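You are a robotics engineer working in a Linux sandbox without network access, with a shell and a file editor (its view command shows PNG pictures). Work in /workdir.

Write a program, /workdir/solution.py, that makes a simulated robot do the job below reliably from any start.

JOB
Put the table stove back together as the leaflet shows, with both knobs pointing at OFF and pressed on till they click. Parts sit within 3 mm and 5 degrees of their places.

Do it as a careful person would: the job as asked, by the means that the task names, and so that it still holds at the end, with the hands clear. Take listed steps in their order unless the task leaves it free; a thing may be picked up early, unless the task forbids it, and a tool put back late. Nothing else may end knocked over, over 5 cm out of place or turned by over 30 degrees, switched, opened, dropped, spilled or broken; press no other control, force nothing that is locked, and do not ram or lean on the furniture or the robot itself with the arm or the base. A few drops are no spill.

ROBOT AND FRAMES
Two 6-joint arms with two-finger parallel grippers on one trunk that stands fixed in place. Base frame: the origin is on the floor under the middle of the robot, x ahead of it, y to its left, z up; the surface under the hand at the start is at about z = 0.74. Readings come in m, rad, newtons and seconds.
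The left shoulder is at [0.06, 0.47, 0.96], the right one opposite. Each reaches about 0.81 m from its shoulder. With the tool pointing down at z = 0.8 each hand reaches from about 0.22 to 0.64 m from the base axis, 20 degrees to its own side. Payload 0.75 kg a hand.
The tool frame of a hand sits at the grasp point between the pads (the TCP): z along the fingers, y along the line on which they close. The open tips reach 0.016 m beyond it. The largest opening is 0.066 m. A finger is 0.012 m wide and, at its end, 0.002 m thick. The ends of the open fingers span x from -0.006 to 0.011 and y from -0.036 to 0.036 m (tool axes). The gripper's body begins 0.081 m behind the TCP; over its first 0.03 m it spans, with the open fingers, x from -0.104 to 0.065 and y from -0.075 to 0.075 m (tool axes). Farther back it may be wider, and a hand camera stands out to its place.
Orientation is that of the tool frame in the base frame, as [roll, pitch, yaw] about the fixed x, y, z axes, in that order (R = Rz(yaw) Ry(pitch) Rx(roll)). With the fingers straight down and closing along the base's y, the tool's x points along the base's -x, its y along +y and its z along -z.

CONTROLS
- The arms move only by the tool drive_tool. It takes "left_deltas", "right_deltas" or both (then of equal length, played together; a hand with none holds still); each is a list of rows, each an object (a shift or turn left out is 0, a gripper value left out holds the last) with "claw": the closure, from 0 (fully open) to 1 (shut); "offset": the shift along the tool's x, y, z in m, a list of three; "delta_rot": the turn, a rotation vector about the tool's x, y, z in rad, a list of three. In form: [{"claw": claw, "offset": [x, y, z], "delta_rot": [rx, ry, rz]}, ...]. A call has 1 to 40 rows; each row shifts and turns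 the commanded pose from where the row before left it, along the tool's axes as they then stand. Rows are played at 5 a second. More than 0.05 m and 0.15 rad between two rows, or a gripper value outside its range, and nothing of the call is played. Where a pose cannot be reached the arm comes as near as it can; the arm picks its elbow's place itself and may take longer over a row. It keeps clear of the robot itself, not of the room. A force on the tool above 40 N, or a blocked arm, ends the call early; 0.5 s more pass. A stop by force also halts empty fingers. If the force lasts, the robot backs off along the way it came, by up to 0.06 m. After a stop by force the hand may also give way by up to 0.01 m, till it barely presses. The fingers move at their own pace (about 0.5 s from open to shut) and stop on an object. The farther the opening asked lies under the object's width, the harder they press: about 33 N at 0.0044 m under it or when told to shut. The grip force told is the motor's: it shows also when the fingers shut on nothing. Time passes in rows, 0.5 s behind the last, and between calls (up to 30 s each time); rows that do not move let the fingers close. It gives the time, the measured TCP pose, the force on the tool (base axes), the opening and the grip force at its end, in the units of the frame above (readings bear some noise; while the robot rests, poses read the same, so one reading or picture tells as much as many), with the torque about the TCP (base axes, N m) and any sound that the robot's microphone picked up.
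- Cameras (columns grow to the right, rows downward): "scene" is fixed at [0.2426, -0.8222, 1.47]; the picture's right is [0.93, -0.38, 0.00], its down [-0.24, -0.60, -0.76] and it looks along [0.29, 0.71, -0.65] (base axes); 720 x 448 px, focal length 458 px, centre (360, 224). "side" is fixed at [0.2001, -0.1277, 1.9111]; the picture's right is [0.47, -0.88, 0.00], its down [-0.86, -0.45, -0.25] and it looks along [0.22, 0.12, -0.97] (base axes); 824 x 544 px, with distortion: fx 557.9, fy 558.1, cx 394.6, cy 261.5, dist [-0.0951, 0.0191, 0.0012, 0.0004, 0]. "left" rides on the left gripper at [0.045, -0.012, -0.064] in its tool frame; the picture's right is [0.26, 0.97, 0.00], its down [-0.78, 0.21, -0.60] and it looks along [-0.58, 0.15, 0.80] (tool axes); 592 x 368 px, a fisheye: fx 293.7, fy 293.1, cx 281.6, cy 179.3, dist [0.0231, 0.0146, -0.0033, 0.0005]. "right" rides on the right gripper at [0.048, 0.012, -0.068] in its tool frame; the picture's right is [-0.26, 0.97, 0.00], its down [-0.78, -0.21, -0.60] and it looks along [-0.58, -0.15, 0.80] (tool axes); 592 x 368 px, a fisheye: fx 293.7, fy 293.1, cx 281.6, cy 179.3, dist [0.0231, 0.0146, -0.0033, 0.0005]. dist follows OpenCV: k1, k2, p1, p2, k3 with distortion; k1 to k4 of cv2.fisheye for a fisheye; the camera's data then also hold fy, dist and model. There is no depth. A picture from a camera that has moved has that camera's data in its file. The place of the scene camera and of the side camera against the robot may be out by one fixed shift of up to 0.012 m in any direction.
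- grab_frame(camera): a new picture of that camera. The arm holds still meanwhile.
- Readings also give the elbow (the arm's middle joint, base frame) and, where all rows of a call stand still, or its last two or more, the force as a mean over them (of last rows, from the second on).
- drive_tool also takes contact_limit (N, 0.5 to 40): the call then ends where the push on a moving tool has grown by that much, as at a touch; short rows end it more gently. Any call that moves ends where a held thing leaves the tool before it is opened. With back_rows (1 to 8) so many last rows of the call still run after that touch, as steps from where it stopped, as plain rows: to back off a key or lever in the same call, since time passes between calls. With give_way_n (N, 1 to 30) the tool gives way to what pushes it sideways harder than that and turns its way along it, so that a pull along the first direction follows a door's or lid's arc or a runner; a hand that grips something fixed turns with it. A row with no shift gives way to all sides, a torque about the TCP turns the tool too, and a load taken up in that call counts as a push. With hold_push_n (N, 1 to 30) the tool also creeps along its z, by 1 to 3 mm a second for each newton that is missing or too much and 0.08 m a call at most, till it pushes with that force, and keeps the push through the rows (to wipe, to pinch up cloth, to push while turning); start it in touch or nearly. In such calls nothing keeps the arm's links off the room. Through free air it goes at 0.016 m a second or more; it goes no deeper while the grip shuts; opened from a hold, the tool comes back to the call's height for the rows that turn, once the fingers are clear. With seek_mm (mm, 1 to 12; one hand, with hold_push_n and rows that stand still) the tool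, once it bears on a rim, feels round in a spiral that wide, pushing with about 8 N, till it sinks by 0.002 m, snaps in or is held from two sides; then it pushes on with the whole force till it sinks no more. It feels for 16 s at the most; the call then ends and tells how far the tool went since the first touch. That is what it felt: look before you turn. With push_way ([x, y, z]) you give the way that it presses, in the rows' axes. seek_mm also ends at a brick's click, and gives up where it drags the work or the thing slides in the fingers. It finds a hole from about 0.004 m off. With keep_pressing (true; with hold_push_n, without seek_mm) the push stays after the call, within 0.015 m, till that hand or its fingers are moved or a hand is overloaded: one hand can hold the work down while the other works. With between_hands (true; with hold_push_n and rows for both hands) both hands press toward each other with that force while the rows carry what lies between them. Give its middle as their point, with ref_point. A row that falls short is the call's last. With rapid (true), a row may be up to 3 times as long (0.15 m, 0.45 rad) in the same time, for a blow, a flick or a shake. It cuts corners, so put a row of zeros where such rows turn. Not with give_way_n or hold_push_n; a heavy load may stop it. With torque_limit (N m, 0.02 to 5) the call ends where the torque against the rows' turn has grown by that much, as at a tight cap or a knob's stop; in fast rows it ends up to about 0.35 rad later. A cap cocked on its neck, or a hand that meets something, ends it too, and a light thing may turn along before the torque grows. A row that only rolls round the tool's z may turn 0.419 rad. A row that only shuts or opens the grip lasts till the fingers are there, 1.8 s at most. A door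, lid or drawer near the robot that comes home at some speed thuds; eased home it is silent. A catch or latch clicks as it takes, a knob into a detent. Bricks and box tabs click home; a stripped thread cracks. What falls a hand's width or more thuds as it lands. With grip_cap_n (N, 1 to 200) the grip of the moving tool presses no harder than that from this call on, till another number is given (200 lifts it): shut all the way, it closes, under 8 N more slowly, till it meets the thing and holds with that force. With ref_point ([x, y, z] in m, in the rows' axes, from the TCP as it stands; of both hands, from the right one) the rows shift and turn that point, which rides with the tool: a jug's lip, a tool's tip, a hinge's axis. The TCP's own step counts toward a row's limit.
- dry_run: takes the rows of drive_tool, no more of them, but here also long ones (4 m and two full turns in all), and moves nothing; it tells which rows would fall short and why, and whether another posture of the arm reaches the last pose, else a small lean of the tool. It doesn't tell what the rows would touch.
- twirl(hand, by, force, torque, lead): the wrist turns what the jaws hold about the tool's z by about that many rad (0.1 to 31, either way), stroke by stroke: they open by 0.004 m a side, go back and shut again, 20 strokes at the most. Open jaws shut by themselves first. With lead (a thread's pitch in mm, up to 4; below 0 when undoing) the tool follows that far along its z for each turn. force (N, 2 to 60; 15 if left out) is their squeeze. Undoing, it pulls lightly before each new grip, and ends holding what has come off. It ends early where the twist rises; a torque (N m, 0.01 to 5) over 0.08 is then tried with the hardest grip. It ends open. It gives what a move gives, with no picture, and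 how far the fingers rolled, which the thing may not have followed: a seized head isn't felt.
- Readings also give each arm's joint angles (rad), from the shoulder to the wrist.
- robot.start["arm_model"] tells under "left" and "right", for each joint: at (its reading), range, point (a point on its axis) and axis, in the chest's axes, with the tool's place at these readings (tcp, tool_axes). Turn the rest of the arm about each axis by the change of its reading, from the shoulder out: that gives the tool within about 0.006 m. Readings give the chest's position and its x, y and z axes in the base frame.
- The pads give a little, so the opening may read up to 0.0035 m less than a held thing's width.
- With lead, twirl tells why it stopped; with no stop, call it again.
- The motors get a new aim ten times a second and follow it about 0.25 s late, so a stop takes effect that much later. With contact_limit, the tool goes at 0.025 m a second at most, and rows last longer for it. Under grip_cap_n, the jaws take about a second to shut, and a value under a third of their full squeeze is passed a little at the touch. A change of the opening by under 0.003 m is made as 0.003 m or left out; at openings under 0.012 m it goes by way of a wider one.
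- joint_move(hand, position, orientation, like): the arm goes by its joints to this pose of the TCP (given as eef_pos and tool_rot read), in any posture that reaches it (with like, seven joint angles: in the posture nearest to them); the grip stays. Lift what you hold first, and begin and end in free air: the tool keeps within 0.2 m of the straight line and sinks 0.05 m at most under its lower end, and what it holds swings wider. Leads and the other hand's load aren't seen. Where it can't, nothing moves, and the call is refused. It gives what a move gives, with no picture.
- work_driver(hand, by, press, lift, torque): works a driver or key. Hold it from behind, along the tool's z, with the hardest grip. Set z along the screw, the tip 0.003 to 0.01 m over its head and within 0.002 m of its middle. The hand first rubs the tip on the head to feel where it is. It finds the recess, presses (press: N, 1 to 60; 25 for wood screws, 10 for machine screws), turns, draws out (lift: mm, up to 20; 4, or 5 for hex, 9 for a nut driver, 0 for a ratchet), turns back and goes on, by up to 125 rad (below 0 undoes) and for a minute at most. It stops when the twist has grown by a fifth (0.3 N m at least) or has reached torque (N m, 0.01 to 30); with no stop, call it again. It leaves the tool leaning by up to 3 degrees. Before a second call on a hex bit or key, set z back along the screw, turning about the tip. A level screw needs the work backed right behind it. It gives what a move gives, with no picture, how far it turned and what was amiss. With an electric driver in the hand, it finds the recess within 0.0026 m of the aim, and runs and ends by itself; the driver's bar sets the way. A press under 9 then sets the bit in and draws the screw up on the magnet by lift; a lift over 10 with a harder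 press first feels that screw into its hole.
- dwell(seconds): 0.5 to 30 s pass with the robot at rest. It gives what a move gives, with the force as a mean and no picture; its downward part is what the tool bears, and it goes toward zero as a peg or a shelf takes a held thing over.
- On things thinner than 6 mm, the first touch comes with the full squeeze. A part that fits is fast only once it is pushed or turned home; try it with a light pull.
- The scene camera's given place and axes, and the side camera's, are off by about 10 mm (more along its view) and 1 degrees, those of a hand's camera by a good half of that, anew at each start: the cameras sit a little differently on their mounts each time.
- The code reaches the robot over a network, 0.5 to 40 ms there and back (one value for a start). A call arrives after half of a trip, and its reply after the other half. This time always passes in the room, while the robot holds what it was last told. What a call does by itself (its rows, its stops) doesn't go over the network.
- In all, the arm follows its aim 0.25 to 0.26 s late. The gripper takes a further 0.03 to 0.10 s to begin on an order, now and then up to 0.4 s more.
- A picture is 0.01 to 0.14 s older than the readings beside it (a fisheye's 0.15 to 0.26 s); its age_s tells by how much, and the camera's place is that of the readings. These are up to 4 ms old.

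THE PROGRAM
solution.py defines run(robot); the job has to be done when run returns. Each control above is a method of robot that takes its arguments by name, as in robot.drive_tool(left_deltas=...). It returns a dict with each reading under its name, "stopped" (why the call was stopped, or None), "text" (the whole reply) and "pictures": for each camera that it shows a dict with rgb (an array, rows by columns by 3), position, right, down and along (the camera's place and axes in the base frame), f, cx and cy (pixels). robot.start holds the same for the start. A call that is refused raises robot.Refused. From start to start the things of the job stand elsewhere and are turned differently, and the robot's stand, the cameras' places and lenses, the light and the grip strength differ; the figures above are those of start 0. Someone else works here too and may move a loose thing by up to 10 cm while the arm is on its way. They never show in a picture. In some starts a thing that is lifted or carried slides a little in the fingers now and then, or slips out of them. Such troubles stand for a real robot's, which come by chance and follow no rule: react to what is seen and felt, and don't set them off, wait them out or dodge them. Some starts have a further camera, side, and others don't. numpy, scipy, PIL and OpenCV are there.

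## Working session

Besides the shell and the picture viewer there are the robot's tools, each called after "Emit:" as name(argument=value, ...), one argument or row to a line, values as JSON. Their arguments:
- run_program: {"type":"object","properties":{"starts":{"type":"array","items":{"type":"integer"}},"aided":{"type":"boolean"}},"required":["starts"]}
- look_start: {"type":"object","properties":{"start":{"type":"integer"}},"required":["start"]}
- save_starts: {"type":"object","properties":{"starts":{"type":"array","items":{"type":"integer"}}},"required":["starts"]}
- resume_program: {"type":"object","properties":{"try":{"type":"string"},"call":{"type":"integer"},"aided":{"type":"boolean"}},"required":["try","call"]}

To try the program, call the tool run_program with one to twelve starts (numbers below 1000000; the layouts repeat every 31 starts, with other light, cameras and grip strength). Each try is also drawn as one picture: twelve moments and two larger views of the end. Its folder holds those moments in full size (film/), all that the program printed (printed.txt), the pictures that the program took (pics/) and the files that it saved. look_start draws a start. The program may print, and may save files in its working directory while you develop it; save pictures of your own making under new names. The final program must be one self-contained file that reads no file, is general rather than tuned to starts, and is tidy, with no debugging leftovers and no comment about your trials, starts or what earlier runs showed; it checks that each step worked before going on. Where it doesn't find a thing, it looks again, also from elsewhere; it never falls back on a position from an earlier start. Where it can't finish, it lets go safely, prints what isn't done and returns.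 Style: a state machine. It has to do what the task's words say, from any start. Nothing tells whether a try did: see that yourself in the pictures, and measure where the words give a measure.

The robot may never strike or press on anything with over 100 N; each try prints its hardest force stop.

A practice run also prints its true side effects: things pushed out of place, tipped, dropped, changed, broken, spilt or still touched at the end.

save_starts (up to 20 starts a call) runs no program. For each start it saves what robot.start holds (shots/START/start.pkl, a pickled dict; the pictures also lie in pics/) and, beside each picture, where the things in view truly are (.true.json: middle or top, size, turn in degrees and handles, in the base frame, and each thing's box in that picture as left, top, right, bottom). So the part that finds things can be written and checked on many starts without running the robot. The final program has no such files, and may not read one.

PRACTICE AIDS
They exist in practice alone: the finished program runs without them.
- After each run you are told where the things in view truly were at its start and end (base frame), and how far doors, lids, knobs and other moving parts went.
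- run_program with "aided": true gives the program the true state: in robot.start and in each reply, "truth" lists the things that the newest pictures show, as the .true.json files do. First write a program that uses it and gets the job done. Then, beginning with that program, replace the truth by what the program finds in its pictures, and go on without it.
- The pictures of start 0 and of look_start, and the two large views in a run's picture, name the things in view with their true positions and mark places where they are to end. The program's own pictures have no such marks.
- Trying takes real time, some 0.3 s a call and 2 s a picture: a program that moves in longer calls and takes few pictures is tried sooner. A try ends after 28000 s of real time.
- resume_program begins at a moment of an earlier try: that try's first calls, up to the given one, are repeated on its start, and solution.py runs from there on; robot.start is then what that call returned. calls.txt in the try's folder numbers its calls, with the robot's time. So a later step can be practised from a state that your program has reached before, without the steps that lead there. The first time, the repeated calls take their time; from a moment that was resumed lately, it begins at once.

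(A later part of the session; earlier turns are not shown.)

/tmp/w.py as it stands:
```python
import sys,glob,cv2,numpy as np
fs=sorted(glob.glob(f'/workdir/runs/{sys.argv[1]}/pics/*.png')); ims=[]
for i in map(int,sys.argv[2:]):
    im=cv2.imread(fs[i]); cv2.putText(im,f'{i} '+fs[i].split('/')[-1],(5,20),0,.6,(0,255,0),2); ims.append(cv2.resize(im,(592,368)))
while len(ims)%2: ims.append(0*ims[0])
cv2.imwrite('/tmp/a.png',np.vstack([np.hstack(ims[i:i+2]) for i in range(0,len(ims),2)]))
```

Emit:
run_program(
  starts=[172,173,174,175,176,177,178,179,180,181,182,183],
)

```text
start 172: the program ran to its end; ended at 903 s after 612 calls; force stops 0; side effects: none; picture: runs/061_start172/film.png
truly, at the start (base frame, m): table stove middle [0.556, -0.048, 0.782], turned -91.0 degrees; drip bowl middle [0.389, 0.34, 0.757], turned -74.0 degrees; pan support middle [0.647, 0.364, 0.767], turned -69.0 degrees; small burner middle [0.311, 0.17, 0.764], turned 24.0 degrees; small burner cap middle [0.373, 0.055, 0.755], turned 99.0 degrees; drip bowl middle [0.41, -0.415, 0.757], turned -90.0 degrees; pan support middle [0.598, -0.415, 0.767], turned -45.0 degrees; large burner middle [0.333, -0.22, 0.768], turned -14.0 degrees; large burner cap middle [0.365, -0.14, 0.755], turned -90.0 degrees; stove knob middle [0.365, -0.019, 0.762], turned -125.0 degrees; stove knob middle [0.365, -0.081, 0.762], turned -55.0 degrees; narrow white board middle [0.365, -0.05, 0.744], turned -90.0 degrees; long grey board middle [0.51, -0.415, 0.744], turned -90.0 degrees
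truly, at the end (base frame, m): table stove middle [0.556, -0.048, 0.782], turned -91.0 degrees; drip bowl middle [0.584, 0.074, 0.8], turned 33.0 degrees; pan support middle [0.585, 0.075, 0.827], turned -136.0 degrees; small burner middle [0.584, 0.073, 0.805], turned 128.0 degrees; small burner cap middle [0.584, 0.074, 0.826], turned 78.0 degrees; drip bowl middle [0.58, -0.17, 0.8], turned -115.0 degrees; pan support middle [0.579, -0.169, 0.827], turned -46.0 degrees; large burner middle [0.579, -0.17, 0.805], turned -58.0 degrees; large burner cap middle [0.579, -0.171, 0.826], turned -103.0 degrees; stove knob middle [0.461, -0.013, 0.824], turned -91.0 degrees; stove knob middle [0.46, -0.079, 0.824], turned -91.0 degrees; white cake box right front ear middle [0.411, 0.599, 0.741], turned to -0.0 degrees (shut 90.0, open 0.0); long grey board middle [0.51, -0.415, 0.744], turned -90.0 degrees; white cake box inner wall middle [0.358, 0.71, 0.741], turned to -0.0 degrees (shut 90.0, open 0.0); white cake box wall top middle [0.385, 0.71, 0.741], turned to -0.0 degrees (shut 90.0, open 0.0); white cake box right side middle [0.518, 0.599, 0.741], turned to -0.0 degrees (shut 90.0, open 0.0)
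truly, parts that move: white cake box right side turns from 90 (shut) to 0 (open) degrees: -0 at the start, -0 to -0 on the way, -0 at the end; white cake box right back ear turns from 90 (shut) to 0 (open) degrees: 0 at the start, 0 to 0 on the way, 0 at the end; white cake box right front ear turns from 90 (shut) to 0 (open) degrees: -0 at the start, -0 to -0 on the way, -0 at the end; white cake box inner wall turns from 90 (shut) to 0 (open) degrees: -0 at the start, -0 to -0 on the way, -0 at the end; white cake box wall top turns from 90 (shut) to 0 (open) degrees: -0 at the start, -0 to -0 on the way, -0 at the end; white cake box right lid wing turns from 90 (shut) to 0 (open) degrees: 0 at the start, 0 to 0 on the way, 0 at the end

start 173: the program ran to its end; ended at 850 s after 551 calls; force stops 0; side effects: none; picture: runs/061_start173/film.png
truly, at the start (base frame, m): table stove middle [0.61, -0.05, 0.782], turned -90.0 degrees; drip bowl middle [0.442, 0.383, 0.757], turned 134.0 degrees; pan support middle [0.72, 0.423, 0.765], turned -84.0 degrees; small burner middle [0.378, 0.155, 0.768], turned 159.0 degrees; small burner cap middle [0.394, 0.046, 0.755], turned -91.0 degrees; drip bowl middle [0.416, -0.503, 0.757], turned -94.0 degrees; pan support middle [0.648, -0.415, 0.767], turned -45.0 degrees; large burner middle [0.39, -0.28, 0.76], turned 64.0 degrees; large burner cap middle [0.392, -0.134, 0.755], turned -91.0 degrees; stove knob middle [0.393, -0.013, 0.762], turned -126.0 degrees; stove knob middle [0.393, -0.075, 0.762], turned -56.0 degrees; narrow white board middle [0.393, -0.044, 0.744], turned -91.0 degrees; long white board middle [0.575, 0.353, 0.744], turned -91.0 degrees
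truly, at the end (base frame, m): table stove middle [0.61, -0.05, 0.782], turned -90.0 degrees; drip bowl middle [0.636, 0.072, 0.8], turned -4.0 degrees; pan support middle [0.635, 0.073, 0.827], turned -135.0 degrees; small burner middle [0.636, 0.072, 0.805], turned 71.0 degrees; small burner cap middle [0.636, 0.073, 0.826], turned -100.0 degrees; drip bowl middle [0.637, -0.171, 0.8], turned 162.0 degrees; pan support middle [0.635, -0.171, 0.827], turned -45.0 degrees; large burner middle [0.636, -0.172, 0.805], turned -176.0 degrees; large burner cap middle [0.636, -0.173, 0.826], turned -141.0 degrees; stove knob middle [0.514, -0.017, 0.824], turned -90.0 degrees; stove knob middle [0.514, -0.083, 0.824], turned -90.0 degrees; white cake box right front ear middle [0.461, 0.599, 0.741], turned to -0.0 degrees (shut 90.0, open 0.0); long grey board middle [0.56, -0.415, 0.744], turned -90.0 degrees; white cake box inner wall middle [0.408, 0.71, 0.741], turned to -0.0 degrees (shut 90.0, open 0.0); white cake box wall top middle [0.435, 0.71, 0.741], turned to -0.0 degrees (shut 90.0, open 0.0); white cake box front wall middle [0.463, 0.71, 0.741], turned to -0.0 degrees (shut 90.0, open 0.0)
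truly, parts that move: white cake box right side turns from 90 (shut) to 0 (open) degrees: -0 at the start, -0 to -0 on the way, -0 at the end; white cake box right back ear turns from 90 (shut) to 0 (open) degrees: 0 at the start, 0 to 0 on the way, 0 at the end; white cake box right front ear turns from 90 (shut) to 0 (open) degrees: -0 at the start, -0 to -0 on the way, -0 at the end; white cake box inner wall turns from 90 (shut) to 0 (open) degrees: -0 at the start, -0 to -0 on the way, -0 at the end; white cake box wall top turns from 90 (shut) to 0 (open) degrees: -0 at the start, -0 to -0 on the way, -0 at the end; white cake box front wall turns from 90 (shut) to 0 (open) degrees: -0 at the start, -0 to -0 on the way, -0 at the end; white cake box right lid wing turns from 90 (shut) to 0 (open) degrees: 0 at the start, 0 to 0 on the way, 0 at the end

start 174: the program ran to its end; ended at 837 s after 568 calls; force stops 0; side effects: none; picture: runs/061_start174/film.png
truly, at the start (base frame, m): table stove middle [0.56, 0.0, 0.782], turned -90.0 degrees; drip bowl middle [0.419, 0.432, 0.757], turned 107.0 degrees; pan support middle [0.644, 0.419, 0.766], turned -98.0 degrees; small burner middle [0.358, 0.166, 0.768], turned -89.0 degrees; small burner cap middle [0.36, 0.086, 0.755], turned -89.0 degrees; drip bowl middle [0.41, -0.365, 0.757], turned -90.0 degrees; pan support middle [0.598, -0.365, 0.767], turned -45.0 degrees; large burner middle [0.325, -0.236, 0.76], turned -116.0 degrees; large burner cap middle [0.349, -0.153, 0.755], turned -169.0 degrees; stove knob middle [0.361, 0.027, 0.762], turned -124.0 degrees; stove knob middle [0.363, -0.035, 0.762], turned -54.0 degrees; narrow white board middle [0.362, -0.004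, 0.744], turned -89.0 degrees; long grey board middle [0.51, -0.365, 0.744], turned -90.0 degrees
truly, at the end (base frame, m): table stove middle [0.56, 0.0, 0.782], turned -90.0 degrees; drip bowl middle [0.585, 0.122, 0.8], turned 27.0 degrees; pan support middle [0.586, 0.123, 0.827], turned -136.0 degrees; small burner middle [0.586, 0.122, 0.805], turned -108.0 degrees; small burner cap middle [0.585, 0.123, 0.826], turned -49.0 degrees; drip bowl middle [0.586, -0.121, 0.8], turned -114.0 degrees; pan support middle [0.586, -0.122, 0.827], turned -45.0 degrees; large burner middle [0.586, -0.123, 0.805], turned -8.0 degrees; large burner cap middle [0.586, -0.122, 0.826], turned -139.0 degrees; stove knob middle [0.464, 0.033, 0.824], turned -91.0 degrees; stove knob middle [0.464, -0.033, 0.824], turned -90.0 degrees; white cake box right front ear middle [0.411, 0.649, 0.741], turned to -0.0 degrees (shut 90.0, open 0.0); long grey board middle [0.51, -0.365, 0.744], turned -90.0 degrees; long white board middle [0.504, 0.365, 0.744], turned -86.0 degrees; white cake box right side middle [0.518, 0.649, 0.741], turned to -0.0 degrees (shut 90.0, open 0.0); white cake box inner wall middle [0.358, 0.76, 0.741], turned to -0.0 degrees (shut 90.0, open 0.0)
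truly, parts that move: white cake box right side turns from 90 (shut) to 0 (open) degrees: -0 at the start, -0 to -0 on the way, -0 at the end; white cake box right back ear turns from 90 (shut) to 0 (open) degrees: 0 at the start, 0 to 0 on the way, 0 at the end; white cake box right front ear turns from 90 (shut) to 0 (open) degrees: -0 at the start, -0 to -0 on the way, -0 at the end; white cake box inner wall turns from 90 (shut) to 0 (open) degrees: -0 at the start, -0 to -0 on the way, -0 at the end; white cake box right lid wing turns from 90 (shut) to 0 (open) degrees: 0 at the start, 0 to 0 on the way, 0 at the end

start 175: the program ran to its end; ended at 911 s after 626 calls; force stops 0; side effects: none; picture: runs/061_start175/film.png
truly, at the start (base frame, m): table stove middle [0.56, -0.1, 0.782], turned -90.0 degrees; drip bowl middle [0.418, 0.277, 0.757], turned -76.0 degrees; pan support middle [0.666, 0.384, 0.765], turned -152.0 degrees; small burner middle [0.385, 0.149, 0.764], turned 4.0 degrees; small burner cap middle [0.358, -0.009, 0.755], turned -91.0 degrees; drip bowl middle [0.359, -0.53, 0.757], turned -77.0 degrees; pan support middle [0.561, -0.442, 0.767], turned 92.0 degrees; large burner middle [0.364, -0.327, 0.76], turned 79.0 degrees; large burner cap middle [0.354, -0.189, 0.755], turned -91.0 degrees; stove knob middle [0.357, -0.068, 0.762], turned -126.0 degrees; stove knob middle [0.355, -0.13, 0.762], turned -56.0 degrees; narrow white board middle [0.356, -0.099, 0.744], turned -91.0 degrees; long white board middle [0.515, 0.301, 0.744], turned -76.0 degrees; long grey board middle [0.51, -0.465, 0.744], turned -90.0 degrees
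truly, at the end (base frame, m): table stove middle [0.56, -0.1, 0.782], turned -90.0 degrees; drip bowl middle [0.585, 0.022, 0.8], turned 15.0 degrees; pan support middle [0.586, 0.022, 0.827], turned 135.0 degrees; small burner middle [0.586, 0.023, 0.805], turned 37.0 degrees; small burner cap middle [0.587, 0.022, 0.826], turned -102.0 degrees; drip bowl middle [0.586, -0.223, 0.8], turned -153.0 degrees; pan support middle [0.585, -0.222, 0.827], turned 135.0 degrees; large burner middle [0.586, -0.222, 0.805], turned 58.0 degrees; large burner cap middle [0.586, -0.222, 0.826], turned -132.0 degrees; stove knob middle [0.464, -0.067, 0.824], turned -89.0 degrees; stove knob middle [0.464, -0.133, 0.824], turned -90.0 degrees; white cake box right front ear middle [0.411, 0.549, 0.741], turned to -0.0 degrees (shut 90.0, open 0.0); white cake box inner wall middle [0.358, 0.66, 0.741], turned to -0.0 degrees (shut 90.0, open 0.0); long grey board middle [0.51, -0.465, 0.744], turned -90.0 degrees; white cake box wall top middle [0.385, 0.66, 0.741], turned to -0.0 degrees (shut 90.0, open 0.0); white cake box front wall middle [0.413, 0.66, 0.741], turned to -0.0 degrees (shut 90.0, open 0.0)
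truly, parts that move: white cake box right side turns from 90 (shut) to 0 (open) degrees: -0 at the start, -0 to -0 on the way, -0 at the end; white cake box right back ear turns from 90 (shut) to 0 (open) degrees: 0 at the start, 0 to 0 on the way, 0 at the end; white cake box right front ear turns from 90 (shut) to 0 (open) degrees: -0 at the start, -0 to -0 on the way, -0 at the end; white cake box inner wall turns from 90 (shut) to 0 (open) degrees: -0 at the start, -0 to -0 on the way, -0 at the end; white cake box wall top turns from 90 (shut) to 0 (open) degrees: -0 at the start, -0 to -0 on the way, -0 at the end; white cake box front wall turns from 90 (shut) to 0 (open) degrees: -0 at the start, -0 to -0 on the way, -0 at the end; white cake box right lid wing turns from 90 (shut) to 0 (open) degrees: 0 at the start, 0 to 0 on the way, 0 at the end

start 176: the program ran to its end; ended at 955 s after 635 calls; force stops 0; side effects: none; picture: runs/061_start176/film.png
truly, at the start (base frame, m): table stove middle [0.56, 0.0, 0.782], turned -90.0 degrees; drip bowl middle [0.459, 0.364, 0.757], turned -85.0 degrees; pan support middle [0.678, 0.435, 0.765], turned 129.0 degrees; small burner middle [0.335, 0.236, 0.76], turned 128.0 degrees; small burner cap middle [0.363, 0.096, 0.755], turned -89.0 degrees; drip bowl middle [0.41, -0.365, 0.757], turned -90.0 degrees; pan support middle [0.598, -0.365, 0.767], turned -45.0 degrees; large burner middle [0.33, -0.176, 0.768], turned 2.0 degrees; large burner cap middle [0.366, -0.084, 0.755], turned -89.0 degrees; stove knob middle [0.364, 0.037, 0.762], turned -124.0 degrees; stove knob middle [0.365, -0.025, 0.762], turned -54.0 degrees; narrow white board middle [0.365, 0.006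, 0.744], turned -89.0 degrees; long grey board middle [0.51, -0.365, 0.744], turned -90.0 degrees; long white board middle [0.527, 0.373, 0.744], turned -87.0 degrees
truly, at the end (base frame, m): table stove middle [0.56, 0.0, 0.782], turned -90.0 degrees; drip bowl middle [0.586, 0.121, 0.8], turned -29.0 degrees; pan support middle [0.585, 0.122, 0.827], turned 45.0 degrees; small burner middle [0.586, 0.122, 0.805], turned -176.0 degrees; small burner cap middle [0.585, 0.122, 0.826], turned -59.0 degrees; drip bowl middle [0.585, -0.123, 0.8], turned -115.0 degrees; pan support middle [0.586, -0.122, 0.827], turned -45.0 degrees; large burner middle [0.586, -0.122, 0.805], turned 32.0 degrees; large burner cap middle [0.585, -0.122, 0.826], turned -99.0 degrees; stove knob middle [0.464, 0.033, 0.824], turned -91.0 degrees; stove knob middle [0.464, -0.033, 0.824], turned -89.0 degrees; white cake box right front ear middle [0.411, 0.649, 0.741], turned to -0.0 degrees (shut 90.0, open 0.0); long grey board middle [0.51, -0.365, 0.744], turned -90.0 degrees; long white board middle [0.527, 0.373, 0.744], turned -87.0 degrees; white cake box right side middle [0.518, 0.649, 0.741], turned to -0.0 degrees (shut 90.0, open 0.0); white cake box inner wall middle [0.358, 0.76, 0.741], turned to -0.0 degrees (shut 90.0, open 0.0)
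truly, parts that move: white cake box right side turns from 90 (shut) to 0 (open) degrees: -0 at the start, -0 to -0 on the way, -0 at the end; white cake box right back ear turns from 90 (shut) to 0 (open) degrees: 0 at the start, 0 to 0 on the way, 0 at the end; white cake box right front ear turns from 90 (shut) to 0 (open) degrees: -0 at the start, -0 to -0 on the way, -0 at the end; white cake box inner wall turns from 90 (shut) to 0 (open) degrees: -0 at the start, -0 to -0 on the way, -0 at the end; white cake box right lid wing turns from 90 (shut) to 0 (open) degrees: 0 at the start, 0 to 0 on the way, 0 at the end

start 177: the program ran to its end; ended at 1102 s after 708 calls; force stops 0; side effects: none; picture: runs/061_start177/film.png
truly, at the start (base frame, m): table stove middle [0.51, 0.1, 0.782], turned -90.0 degrees; drip bowl middle [0.383, 0.531, 0.757], turned -36.0 degrees; pan support middle [0.598, 0.545, 0.766], turned -92.0 degrees; small burner middle [0.314, 0.291, 0.768], turned -119.0 degrees; small burner cap middle [0.304, 0.191, 0.755], turned -88.0 degrees; drip bowl middle [0.328, -0.333, 0.757], turned -145.0 degrees; pan support middle [0.59, -0.242, 0.767], turned 93.0 degrees; large burner middle [0.317, -0.143, 0.765], turned -53.0 degrees; large burner cap middle [0.311, 0.011, 0.755], turned -88.0 degrees; stove knob middle [0.306, 0.132, 0.762], turned -123.0 degrees; stove knob middle [0.309, 0.07, 0.762], turned -53.0 degrees; narrow white board middle [0.307, 0.101, 0.744], turned -88.0 degrees; long white board middle [0.478, 0.476, 0.744], turned -92.0 degrees; long grey board middle [0.466, -0.258, 0.744], turned -90.0 degrees
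truly, at the end (base frame, m): table stove middle [0.51, 0.1, 0.782], turned -90.0 degrees; drip bowl middle [0.536, 0.222, 0.8], turned -123.0 degrees; pan support middle [0.537, 0.223, 0.827], turned -134.0 degrees; small burner middle [0.536, 0.222, 0.805], turned -157.0 degrees; small burner cap middle [0.536, 0.222, 0.826], turned -120.0 degrees; drip bowl middle [0.535, -0.023, 0.8], turned 95.0 degrees; pan support middle [0.535, -0.023, 0.827], turned 135.0 degrees; large burner middle [0.536, -0.022, 0.805], turned 55.0 degrees; large burner cap middle [0.536, -0.023, 0.826], turned -118.0 degrees; stove knob middle [0.414, 0.133, 0.824], turned -90.0 degrees; stove knob middle [0.414, 0.067, 0.824], turned -91.0 degrees; long white board middle [0.481, 0.472, 0.744], turned -90.0 degrees; long grey board middle [0.467, -0.258, 0.744], turned -90.0 degrees; folded orange t-shirt middle [0.605, -0.475, 0.771], turned -89.0 degrees; white cake box right front ear middle [0.361, 0.749, 0.741], turned to -0.0 degrees (shut 90.0, open 0.0); folded grey t-shirt middle [0.615, -0.471, 0.75], turned -91.0 degrees
truly, parts that move: white cake box right side turns from 90 (shut) to 0 (open) degrees: -0 at the start, -0 to -0 on the way, -0 at the end; white cake box right back ear turns from 90 (shut) to 0 (open) degrees: 0 at the start, 0 to 0 on the way, 0 at the end; white cake box right front ear turns from 90 (shut) to 0 (open) degrees: -0 at the start, -0 to -0 on the way, -0 at the end; white cake box right lid wing turns from 90 (shut) to 0 (open) degrees: 0 at the start, 0 to 0 on the way, 0 at the end

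start 178: the program ran to its end; ended at 864 s after 571 calls; force stops 0; side effects: none; picture: runs/061_start178/film.png
truly, at the start (base frame, m): table stove middle [0.56, 0.05, 0.782], turned -90.0 degrees; drip bowl middle [0.38, 0.441, 0.757], turned -179.0 degrees; pan support middle [0.681, 0.473, 0.766], turned 156.0 degrees; small burner middle [0.307, 0.238, 0.764], turned 87.0 degrees; small burner cap middle [0.342, 0.154, 0.755], turned -13.0 degrees; drip bowl middle [0.41, -0.315, 0.757], turned -90.0 degrees; pan support middle [0.598, -0.315, 0.767], turned -45.0 degrees; large burner middle [0.363, -0.192, 0.765], turned -116.0 degrees; large burner cap middle [0.365, -0.04, 0.755], turned -90.0 degrees; stove knob middle [0.365, 0.081, 0.762], turned -125.0 degrees; stove knob middle [0.365, 0.019, 0.762], turned -55.0 degrees; narrow white board middle [0.365, 0.05, 0.744], turned -90.0 degrees; long grey board middle [0.51, -0.315, 0.744], turned -90.0 degrees; long white board middle [0.52, 0.453, 0.744], turned -94.0 degrees
truly, at the end (base frame, m): table stove middle [0.56, 0.05, 0.782], turned -90.0 degrees; drip bowl middle [0.587, 0.172, 0.8], turned -80.0 degrees; pan support middle [0.586, 0.173, 0.827], turned 135.0 degrees; small burner middle [0.586, 0.172, 0.805], turned -133.0 degrees; small burner cap middle [0.585, 0.173, 0.826], turned 37.0 degrees; drip bowl middle [0.587, -0.072, 0.8], turned -36.0 degrees; pan support middle [0.586, -0.072, 0.827], turned -45.0 degrees; large burner middle [0.586, -0.072, 0.805], turned 23.0 degrees; large burner cap middle [0.585, -0.072, 0.826], turned -80.0 degrees; stove knob middle [0.464, 0.083, 0.824], turned -90.0 degrees; stove knob middle [0.464, 0.017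, 0.824], turned -90.0 degrees; long white board middle [0.52, 0.453, 0.744], turned -94.0 degrees; long grey board middle [0.51, -0.315, 0.744], turned -90.0 degrees; white cake box right front ear middle [0.411, 0.7, 0.741], turned to -0.0 degrees (shut 90.0, open 0.0); white cake box right side middle [0.518, 0.7, 0.741], turned to -0.0 degrees (shut 90.0, open 0.0); folded orange t-shirt middle [0.655, -0.524, 0.771], turned -89.0 degrees
truly, parts that move: white cake box right side turns from 90 (shut) to 0 (open) degrees: -0 at the start, -0 to -0 on the way, -0 at the end; white cake box right back ear turns from 90 (shut) to 0 (open) degrees: 0 at the start, 0 to 0 on the way, 0 at the end; white cake box right front ear turns from 90 (shut) to 0 (open) degrees: -0 at the start, -0 to -0 on the way, -0 at the end; white cake box inner wall turns from 90 (shut) to 0 (open) degrees: -0 at the start, -0 to -0 on the way, -0 at the end; white cake box right lid wing turns from 90 (shut) to 0 (open) degrees: 0 at the start, 0 to 0 on the way, 0 at the end; white cake box front wall turns from 90 (shut) to 0 (open) degrees: -0 at the start, -0 to -0 on the way, -0 at the end

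start 179: the program ran to its end; ended at 1000 s after 678 calls; force stops 0; side effects: none; picture: runs/061_start179/film.png
truly, at the start (base frame, m): table stove middle [0.51, -0.05, 0.782], turned -90.0 degrees; drip bowl middle [0.39, 0.338, 0.757], turned -85.0 degrees; pan support middle [0.618, 0.371, 0.767], turned -7.0 degrees; small burner middle [0.289, 0.146, 0.768], turned 53.0 degrees; small burner cap middle [0.315, 0.04, 0.755], turned -90.0 degrees; drip bowl middle [0.36, -0.415, 0.757], turned -90.0 degrees; pan support middle [0.548, -0.415, 0.767], turned -45.0 degrees; large burner middle [0.288, -0.247, 0.768], turned -14.0 degrees; large burner cap middle [0.315, -0.14, 0.755], turned -90.0 degrees; stove knob middle [0.315, -0.019, 0.762], turned -125.0 degrees; stove knob middle [0.315, -0.081, 0.762], turned -55.0 degrees; narrow white board middle [0.315, -0.05, 0.744], turned -90.0 degrees; long grey board middle [0.46, -0.415, 0.744], turned -90.0 degrees
truly, at the end (base frame, m): table stove middle [0.51, -0.05, 0.782], turned -90.0 degrees; drip bowl middle [0.535, 0.071, 0.8], turned 118.0 degrees; pan support middle [0.535, 0.071, 0.827], turned -45.0 degrees; small burner middle [0.536, 0.071, 0.805], turned 113.0 degrees; small burner cap middle [0.536, 0.072, 0.826], turned -61.0 degrees; drip bowl middle [0.536, -0.172, 0.8], turned 171.0 degrees; pan support middle [0.535, -0.172, 0.827], turned -45.0 degrees; large burner middle [0.536, -0.172, 0.805], turned 14.0 degrees; large burner cap middle [0.536, -0.171, 0.826], turned -61.0 degrees; stove knob middle [0.414, -0.017, 0.824], turned -90.0 degrees; stove knob middle [0.414, -0.083, 0.824], turned -90.0 degrees; white cake box right front ear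 middle [0.361, 0.599, 0.741], turned to -0.0 degrees (shut 90.0, open 0.0); long grey board middle [0.46, -0.415, 0.744], turned -90.0 degrees; white cake box right side middle [0.468, 0.599, 0.741], turned to -0.0 degrees (shut 90.0, open 0.0); long white board middle [0.49, 0.346, 0.744], turned -85.0 degrees; white cake box inner wall middle [0.308, 0.71, 0.741], turned to -0.0 degrees (shut 90.0, open 0.0)
truly, parts that move: white cake box right side turns from 90 (shut) to 0 (open) degrees: -0 at the start, -0 to -0 on the way, -0 at the end; white cake box right back ear turns from 90 (shut) to 0 (open) degrees: 0 at the start, 0 to 0 on the way, 0 at the end; white cake box right front ear turns from 90 (shut) to 0 (open) degrees: -0 at the start, -0 to -0 on the way, -0 at the end; white cake box inner wall turns from 90 (shut) to 0 (open) degrees: -0 at the start, -0 to -0 on the way, -0 at the end; white cake box right lid wing turns from 90 (shut) to 0 (open) degrees: 0 at the start, 0 to 0 on the way, 0 at the end

start 180: the program ran to its end; ended at 843 s after 569 calls; force stops 0; side effects: none; picture: runs/061_start180/film.png
truly, at the start (base frame, m): table stove middle [0.56, 0.0, 0.782], turned -90.0 degrees; drip bowl middle [0.416, 0.39, 0.757], turned -93.0 degrees; pan support middle [0.668, 0.444, 0.765], turned 18.0 degrees; small burner middle [0.346, 0.153, 0.768], turned 5.0 degrees; small burner cap middle [0.365, 0.09, 0.755], turned -90.0 degrees; drip bowl middle [0.359, -0.434, 0.757], turned 168.0 degrees; pan support middle [0.598, -0.365, 0.767], turned -45.0 degrees; large burner middle [0.339, -0.238, 0.764], turned -180.0 degrees; large burner cap middle [0.356, -0.11, 0.755], turned 1.0 degrees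; stove knob middle [0.365, 0.031, 0.762], turned -125.0 degrees; stove knob middle [0.365, -0.031, 0.762], turned -55.0 degrees; narrow white board middle [0.365, 0.0, 0.744], turned -90.0 degrees; long grey board middle [0.51, -0.365, 0.744], turned -90.0 degrees; long white board middle [0.515, 0.384, 0.744], turned -93.0 degrees
truly, at the end (base frame, m): table stove middle [0.56, 0.0, 0.782], turned -90.0 degrees; drip bowl middle [0.585, 0.121, 0.8], turned -35.0 degrees; pan support middle [0.585, 0.123, 0.827], turned -45.0 degrees; small burner middle [0.585, 0.123, 0.805], turned -16.0 degrees; small burner cap middle [0.586, 0.122, 0.826], turned -70.0 degrees; drip bowl middle [0.587, -0.122, 0.8], turned -25.0 degrees; pan support middle [0.586, -0.121, 0.827], turned -45.0 degrees; large burner middle [0.586, -0.122, 0.805], turned -60.0 degrees; large burner cap middle [0.586, -0.122, 0.826], turned 12.0 degrees; stove knob middle [0.464, 0.033, 0.824], turned -90.0 degrees; stove knob middle [0.464, -0.033, 0.824], turned -90.0 degrees; white cake box right front ear middle [0.411, 0.65, 0.741], turned to -0.0 degrees (shut 90.0, open 0.0); long white board middle [0.515, 0.384, 0.744], turned -93.0 degrees; long grey board middle [0.51, -0.365, 0.744], turned -90.0 degrees; white cake box right side middle [0.518, 0.65, 0.741], turned to -0.0 degrees (shut 90.0, open 0.0); white cake box inner wall middle [0.358, 0.76, 0.741], turned to -0.0 degrees (shut 90.0, open 0.0)
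truly, parts that move: white cake box right side turns from 90 (shut) to 0 (open) degrees: -0 at the start, -0 to -0 on the way, -0 at the end; white cake box right back ear turns from 90 (shut) to 0 (open) degrees: 0 at the start, 0 to 0 on the way, 0 at the end; white cake box right front ear turns from 90 (shut) to 0 (open) degrees: -0 at the start, -0 to -0 on the way, -0 at the end; white cake box inner wall turns from 90 (shut) to 0 (open) degrees: -0 at the start, -0 to -0 on the way, -0 at the end; white cake box front wall turns from 90 (shut) to 0 (open) degrees: -0 at the start, -0 to -0 on the way, -0 at the end; white cake box right lid wing turns from 90 (shut) to 0 (open) degrees: 0 at the start, 0 to 0 on the way, 0 at the end

start 181: the program ran to its end; ended at 849 s after 562 calls; force stops 0; side effects: none; picture: runs/061_start181/film.png
truly, at the start (base frame, m): table stove middle [0.51, 0.0, 0.782], turned -90.0 degrees; drip bowl middle [0.347, 0.43, 0.757], turned -171.0 degrees; pan support middle [0.64, 0.412, 0.767], turned 50.0 degrees; small burner middle [0.308, 0.247, 0.762], turned -168.0 degrees; small burner cap middle [0.316, 0.093, 0.755], turned -93.0 degrees; drip bowl middle [0.36, -0.365, 0.757], turned -90.0 degrees; pan support middle [0.548, -0.365, 0.767], turned -45.0 degrees; large burner middle [0.323, -0.24, 0.76], turned -161.0 degrees; large burner cap middle [0.295, -0.138, 0.755], turned -172.0 degrees; stove knob middle [0.313, 0.034, 0.762], turned -128.0 degrees; stove knob middle [0.31, -0.028, 0.762], turned -58.0 degrees; narrow white board middle [0.311, 0.003, 0.744], turned -93.0 degrees; long grey board middle [0.46, -0.365, 0.744], turned -90.0 degrees; long white board middle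 [0.48, 0.389, 0.744], turned -84.0 degrees
truly, at the end (base frame, m): table stove middle [0.51, 0.0, 0.782], turned -90.0 degrees; drip bowl middle [0.535, 0.121, 0.8], turned -66.0 degrees; pan support middle [0.536, 0.122, 0.827], turned 44.0 degrees; small burner middle [0.535, 0.122, 0.805], turned 68.0 degrees; small burner cap middle [0.535, 0.122, 0.826], turned -54.0 degrees; drip bowl middle [0.535, -0.122, 0.8], turned -116.0 degrees; pan support middle [0.535, -0.122, 0.827], turned -45.0 degrees; large burner middle [0.536, -0.121, 0.805], turned 168.0 degrees; large burner cap middle [0.536, -0.121, 0.826], turned 108.0 degrees; stove knob middle [0.414, 0.033, 0.824], turned -90.0 degrees; stove knob middle [0.414, -0.033, 0.824], turned -90.0 degrees; long grey board middle [0.46, -0.365, 0.744], turned -90.0 degrees; white cake box right front ear middle [0.361, 0.65, 0.741], turned to -0.0 degrees (shut 90.0, open 0.0); long white board middle [0.48, 0.389, 0.744], turned -84.0 degrees; white cake box right side middle [0.468, 0.65, 0.741], turned to -0.0 degrees (shut 90.0, open 0.0); folded orange t-shirt middle [0.605, -0.574, 0.771], turned -89.0 degrees
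truly, parts that move: white cake box right side turns from 90 (shut) to 0 (open) degrees: -0 at the start, -0 to -0 on the way, -0 at the end; white cake box right front ear turns from 90 (shut) to 0 (open) degrees: -0 at the start, -0 to -0 on the way, -0 at the end; white cake box inner wall turns from 90 (shut) to 0 (open) degrees: -0 at the start, -0 to -0 on the way, -0 at the end; white cake box right back ear turns from 90 (shut) to 0 (open) degrees: 0 at the start, 0 to 0 on the way, 0 at the end; white cake box right lid wing turns from 90 (shut) to 0 (open) degrees: 0 at the start, 0 to 0 on the way, 0 at the end; white cake box back wall turns from 90 (shut) to 0 (open) degrees: 0 at the start, 0 to 0 on the way, 0 at the end
right pan support: stopped in row 4 (right hand): the held thing left the tool; the commanded pose is now the measured one

start 182: the program ran to its end; ended at 871 s after 577 calls; force stops 0; side effects: none; picture: runs/061_start182/film.png
truly, at the start (base frame, m): table stove middle [0.56, 0.0, 0.782], turned -90.0 degrees; drip bowl middle [0.387, 0.397, 0.757], turned -91.0 degrees; pan support middle [0.65, 0.383, 0.767], turned -179.0 degrees; small burner middle [0.379, 0.247, 0.76], turned -8.0 degrees; small burner cap middle [0.363, 0.087, 0.755], turned -92.0 degrees; drip bowl middle [0.378, -0.435, 0.757], turned 176.0 degrees; pan support middle [0.598, -0.365, 0.767], turned -45.0 degrees; large burner middle [0.368, -0.19, 0.768], turned 155.0 degrees; large burner cap middle [0.357, -0.093, 0.755], turned -92.0 degrees; stove knob middle [0.361, 0.028, 0.762], turned -127.0 degrees; stove knob middle [0.359, -0.034, 0.762], turned -57.0 degrees; narrow white board middle [0.36, -0.003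, 0.744], turned -92.0 degrees; long grey board middle [0.51, -0.365, 0.744], turned -90.0 degrees
truly, at the end (base frame, m): table stove middle [0.56, 0.0, 0.782], turned -90.0 degrees; drip bowl middle [0.586, 0.122, 0.8], turned 7.0 degrees; pan support middle [0.586, 0.123, 0.827], turned 135.0 degrees; small burner middle [0.586, 0.122, 0.805], turned -55.0 degrees; small burner cap middle [0.587, 0.122, 0.826], turned -72.0 degrees; drip bowl middle [0.585, -0.122, 0.8], turned 95.0 degrees; pan support middle [0.585, -0.122, 0.827], turned -45.0 degrees; large burner middle [0.586, -0.122, 0.805], turned 116.0 degrees; large burner cap middle [0.587, -0.123, 0.826], turned -122.0 degrees; stove knob middle [0.464, 0.033, 0.824], turned -90.0 degrees; stove knob middle [0.464, -0.033, 0.824], turned -90.0 degrees; long white board middle [0.487, 0.395, 0.744], turned -91.0 degrees; white cake box right front ear middle [0.411, 0.65, 0.741], turned to -0.0 degrees (shut 90.0, open 0.0); long grey board middle [0.51, -0.365, 0.744], turned -90.0 degrees; white cake box right side middle [0.518, 0.65, 0.741], turned to -0.0 degrees (shut 90.0, open 0.0); white cake box inner wall middle [0.358, 0.76, 0.741], turned to -0.0 degrees (shut 90.0, open 0.0)
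truly, parts that move: white cake box right side turns from 90 (shut) to 0 (open) degrees: -0 at the start, -0 to -0 on the way, -0 at the end; white cake box right back ear turns from 90 (shut) to 0 (open) degrees: 0 at the start, 0 to 0 on the way, 0 at the end; white cake box right front ear turns from 90 (shut) to 0 (open) degrees: -0 at the start, -0 to -0 on the way, -0 at the end; white cake box inner wall turns from 90 (shut) to 0 (open) degrees: -0 at the start, -0 to -0 on the way, -0 at the end; white cake box right lid wing turns from 90 (shut) to 0 (open) degrees: 0 at the start, 0 to 0 on the way, 0 at the end

start 183: the program ran to its end; ended at 886 s after 594 calls; force stops 0; side effects: none; picture: runs/061_start183/film.png
truly, at the start (base frame, m): table stove middle [0.51, 0.05, 0.782], turned -90.0 degrees; drip bowl middle [0.35, 0.448, 0.757], turned 88.0 degrees; pan support middle [0.61, 0.497, 0.767], turned 97.0 degrees; small burner middle [0.296, 0.205, 0.768], turned -118.0 degrees; small burner cap middle [0.315, 0.134, 0.755], turned -88.0 degrees; drip bowl middle [0.36, -0.315, 0.757], turned -90.0 degrees; pan support middle [0.548, -0.315, 0.767], turned -45.0 degrees; large burner middle [0.298, -0.142, 0.768], turned 138.0 degrees; large burner cap middle [0.321, -0.046, 0.755], turned -88.0 degrees; stove knob middle [0.317, 0.075, 0.762], turned -123.0 degrees; stove knob middle [0.319, 0.013, 0.762], turned -53.0 degrees; narrow white board middle [0.318, 0.044, 0.744], turned -88.0 degrees; long grey board middle [0.46, -0.315, 0.744], turned -90.0 degrees; long white board middle [0.48, 0.448, 0.744], turned -77.0 degrees
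truly, at the end (base frame, m): table stove middle [0.51, 0.05, 0.782], turned -90.0 degrees; drip bowl middle [0.535, 0.172, 0.8], turned -64.0 degrees; pan support middle [0.534, 0.172, 0.827], turned 46.0 degrees; small burner middle [0.536, 0.172, 0.805], turned -69.0 degrees; small burner cap middle [0.536, 0.172, 0.826], turned -47.0 degrees; drip bowl middle [0.535, -0.073, 0.8], turned -157.0 degrees; pan support middle [0.535, -0.072, 0.827], turned -45.0 degrees; large burner middle [0.536, -0.072, 0.805], turned 85.0 degrees; large burner cap middle [0.535, -0.072, 0.826], turned -88.0 degrees; stove knob middle [0.414, 0.083, 0.824], turned -90.0 degrees; stove knob middle [0.414, 0.017, 0.824], turned -89.0 degrees; long white board middle [0.48, 0.448, 0.744], turned -77.0 degrees; long grey board middle [0.46, -0.315, 0.744], turned -90.0 degrees; white cake box right front ear middle [0.361, 0.7, 0.741], turned to -0.0 degrees (shut 90.0, open 0.0); folded orange t-shirt middle [0.605, -0.524, 0.771], turned -89.0 degrees; white cake box right side middle [0.468, 0.7, 0.741], turned to -0.0 degrees (shut 90.0, open 0.0)
truly, parts that move: white cake box right side turns from 90 (shut) to 0 (open) degrees: -0 at the start, -0 to -0 on the way, -0 at the end; white cake box right front ear turns from 90 (shut) to 0 (open) degrees: -0 at the start, -0 to -0 on the way, -0 at the end; white cake box inner wall turns from 90 (shut) to 0 (open) degrees: -0 at the start, -0 to -0 on the way, -0 at the end; white cake box right back ear turns from 90 (shut) to 0 (open) degrees: 0 at the start, 0 to 0 on the way, 0 at the end; white cake box right lid wing turns from 90 (shut) to 0 (open) degrees: 0 at the start, 0 to 0 on the way, 0 at the end
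```

```bash
cd /workdir; mkdir -p dev/good_061; cp solution.py dev/p*.py dev/good_061/; ls runs/061_start177/pics/*.png | wc -l; ls runs/061_start177/pics/*.png | sed 's/.*\///; s/.png//' | tr '\n' ' '; python /tmp/w.py 061_start177 24 25 26 27 28 29
```

```text
96
000_left 000_right 000_scene 000_side 009_left 016_left 022_left 028_left 034_left 043_right 049_right 055_right 061_right 067_right 072_right 077_right 081_right 086_right 091_right 098_left 102_left 107_left 111_left 116_left 122_left 134_left 140_left 152_left 158_left 173_left 189_left 197_right 205_right 212_right 224_right 230_right 237_left 247_left 253_left 268_left 276_right 288_right 295_right 303_left 307_left 312_left 319_right 343_right 349_right 353_right 357_right 365_left 373_left 379_left 392_left 400_right 410_right 416_right 424_left 428_left 432_left 440_right 460_right 468_left 483_left 491_left 506_left 513_right 522_right 530_right 538_left 542_left 546_left 553_right 569_right 582_right 586_right 599_right 604_right 611_left 615_left 619_left 627_right 650_right 658_left 668_left 674_left 691_left 696_left 706_left 712_left 737_left 742_left 746_left 754_right 758_right 
```

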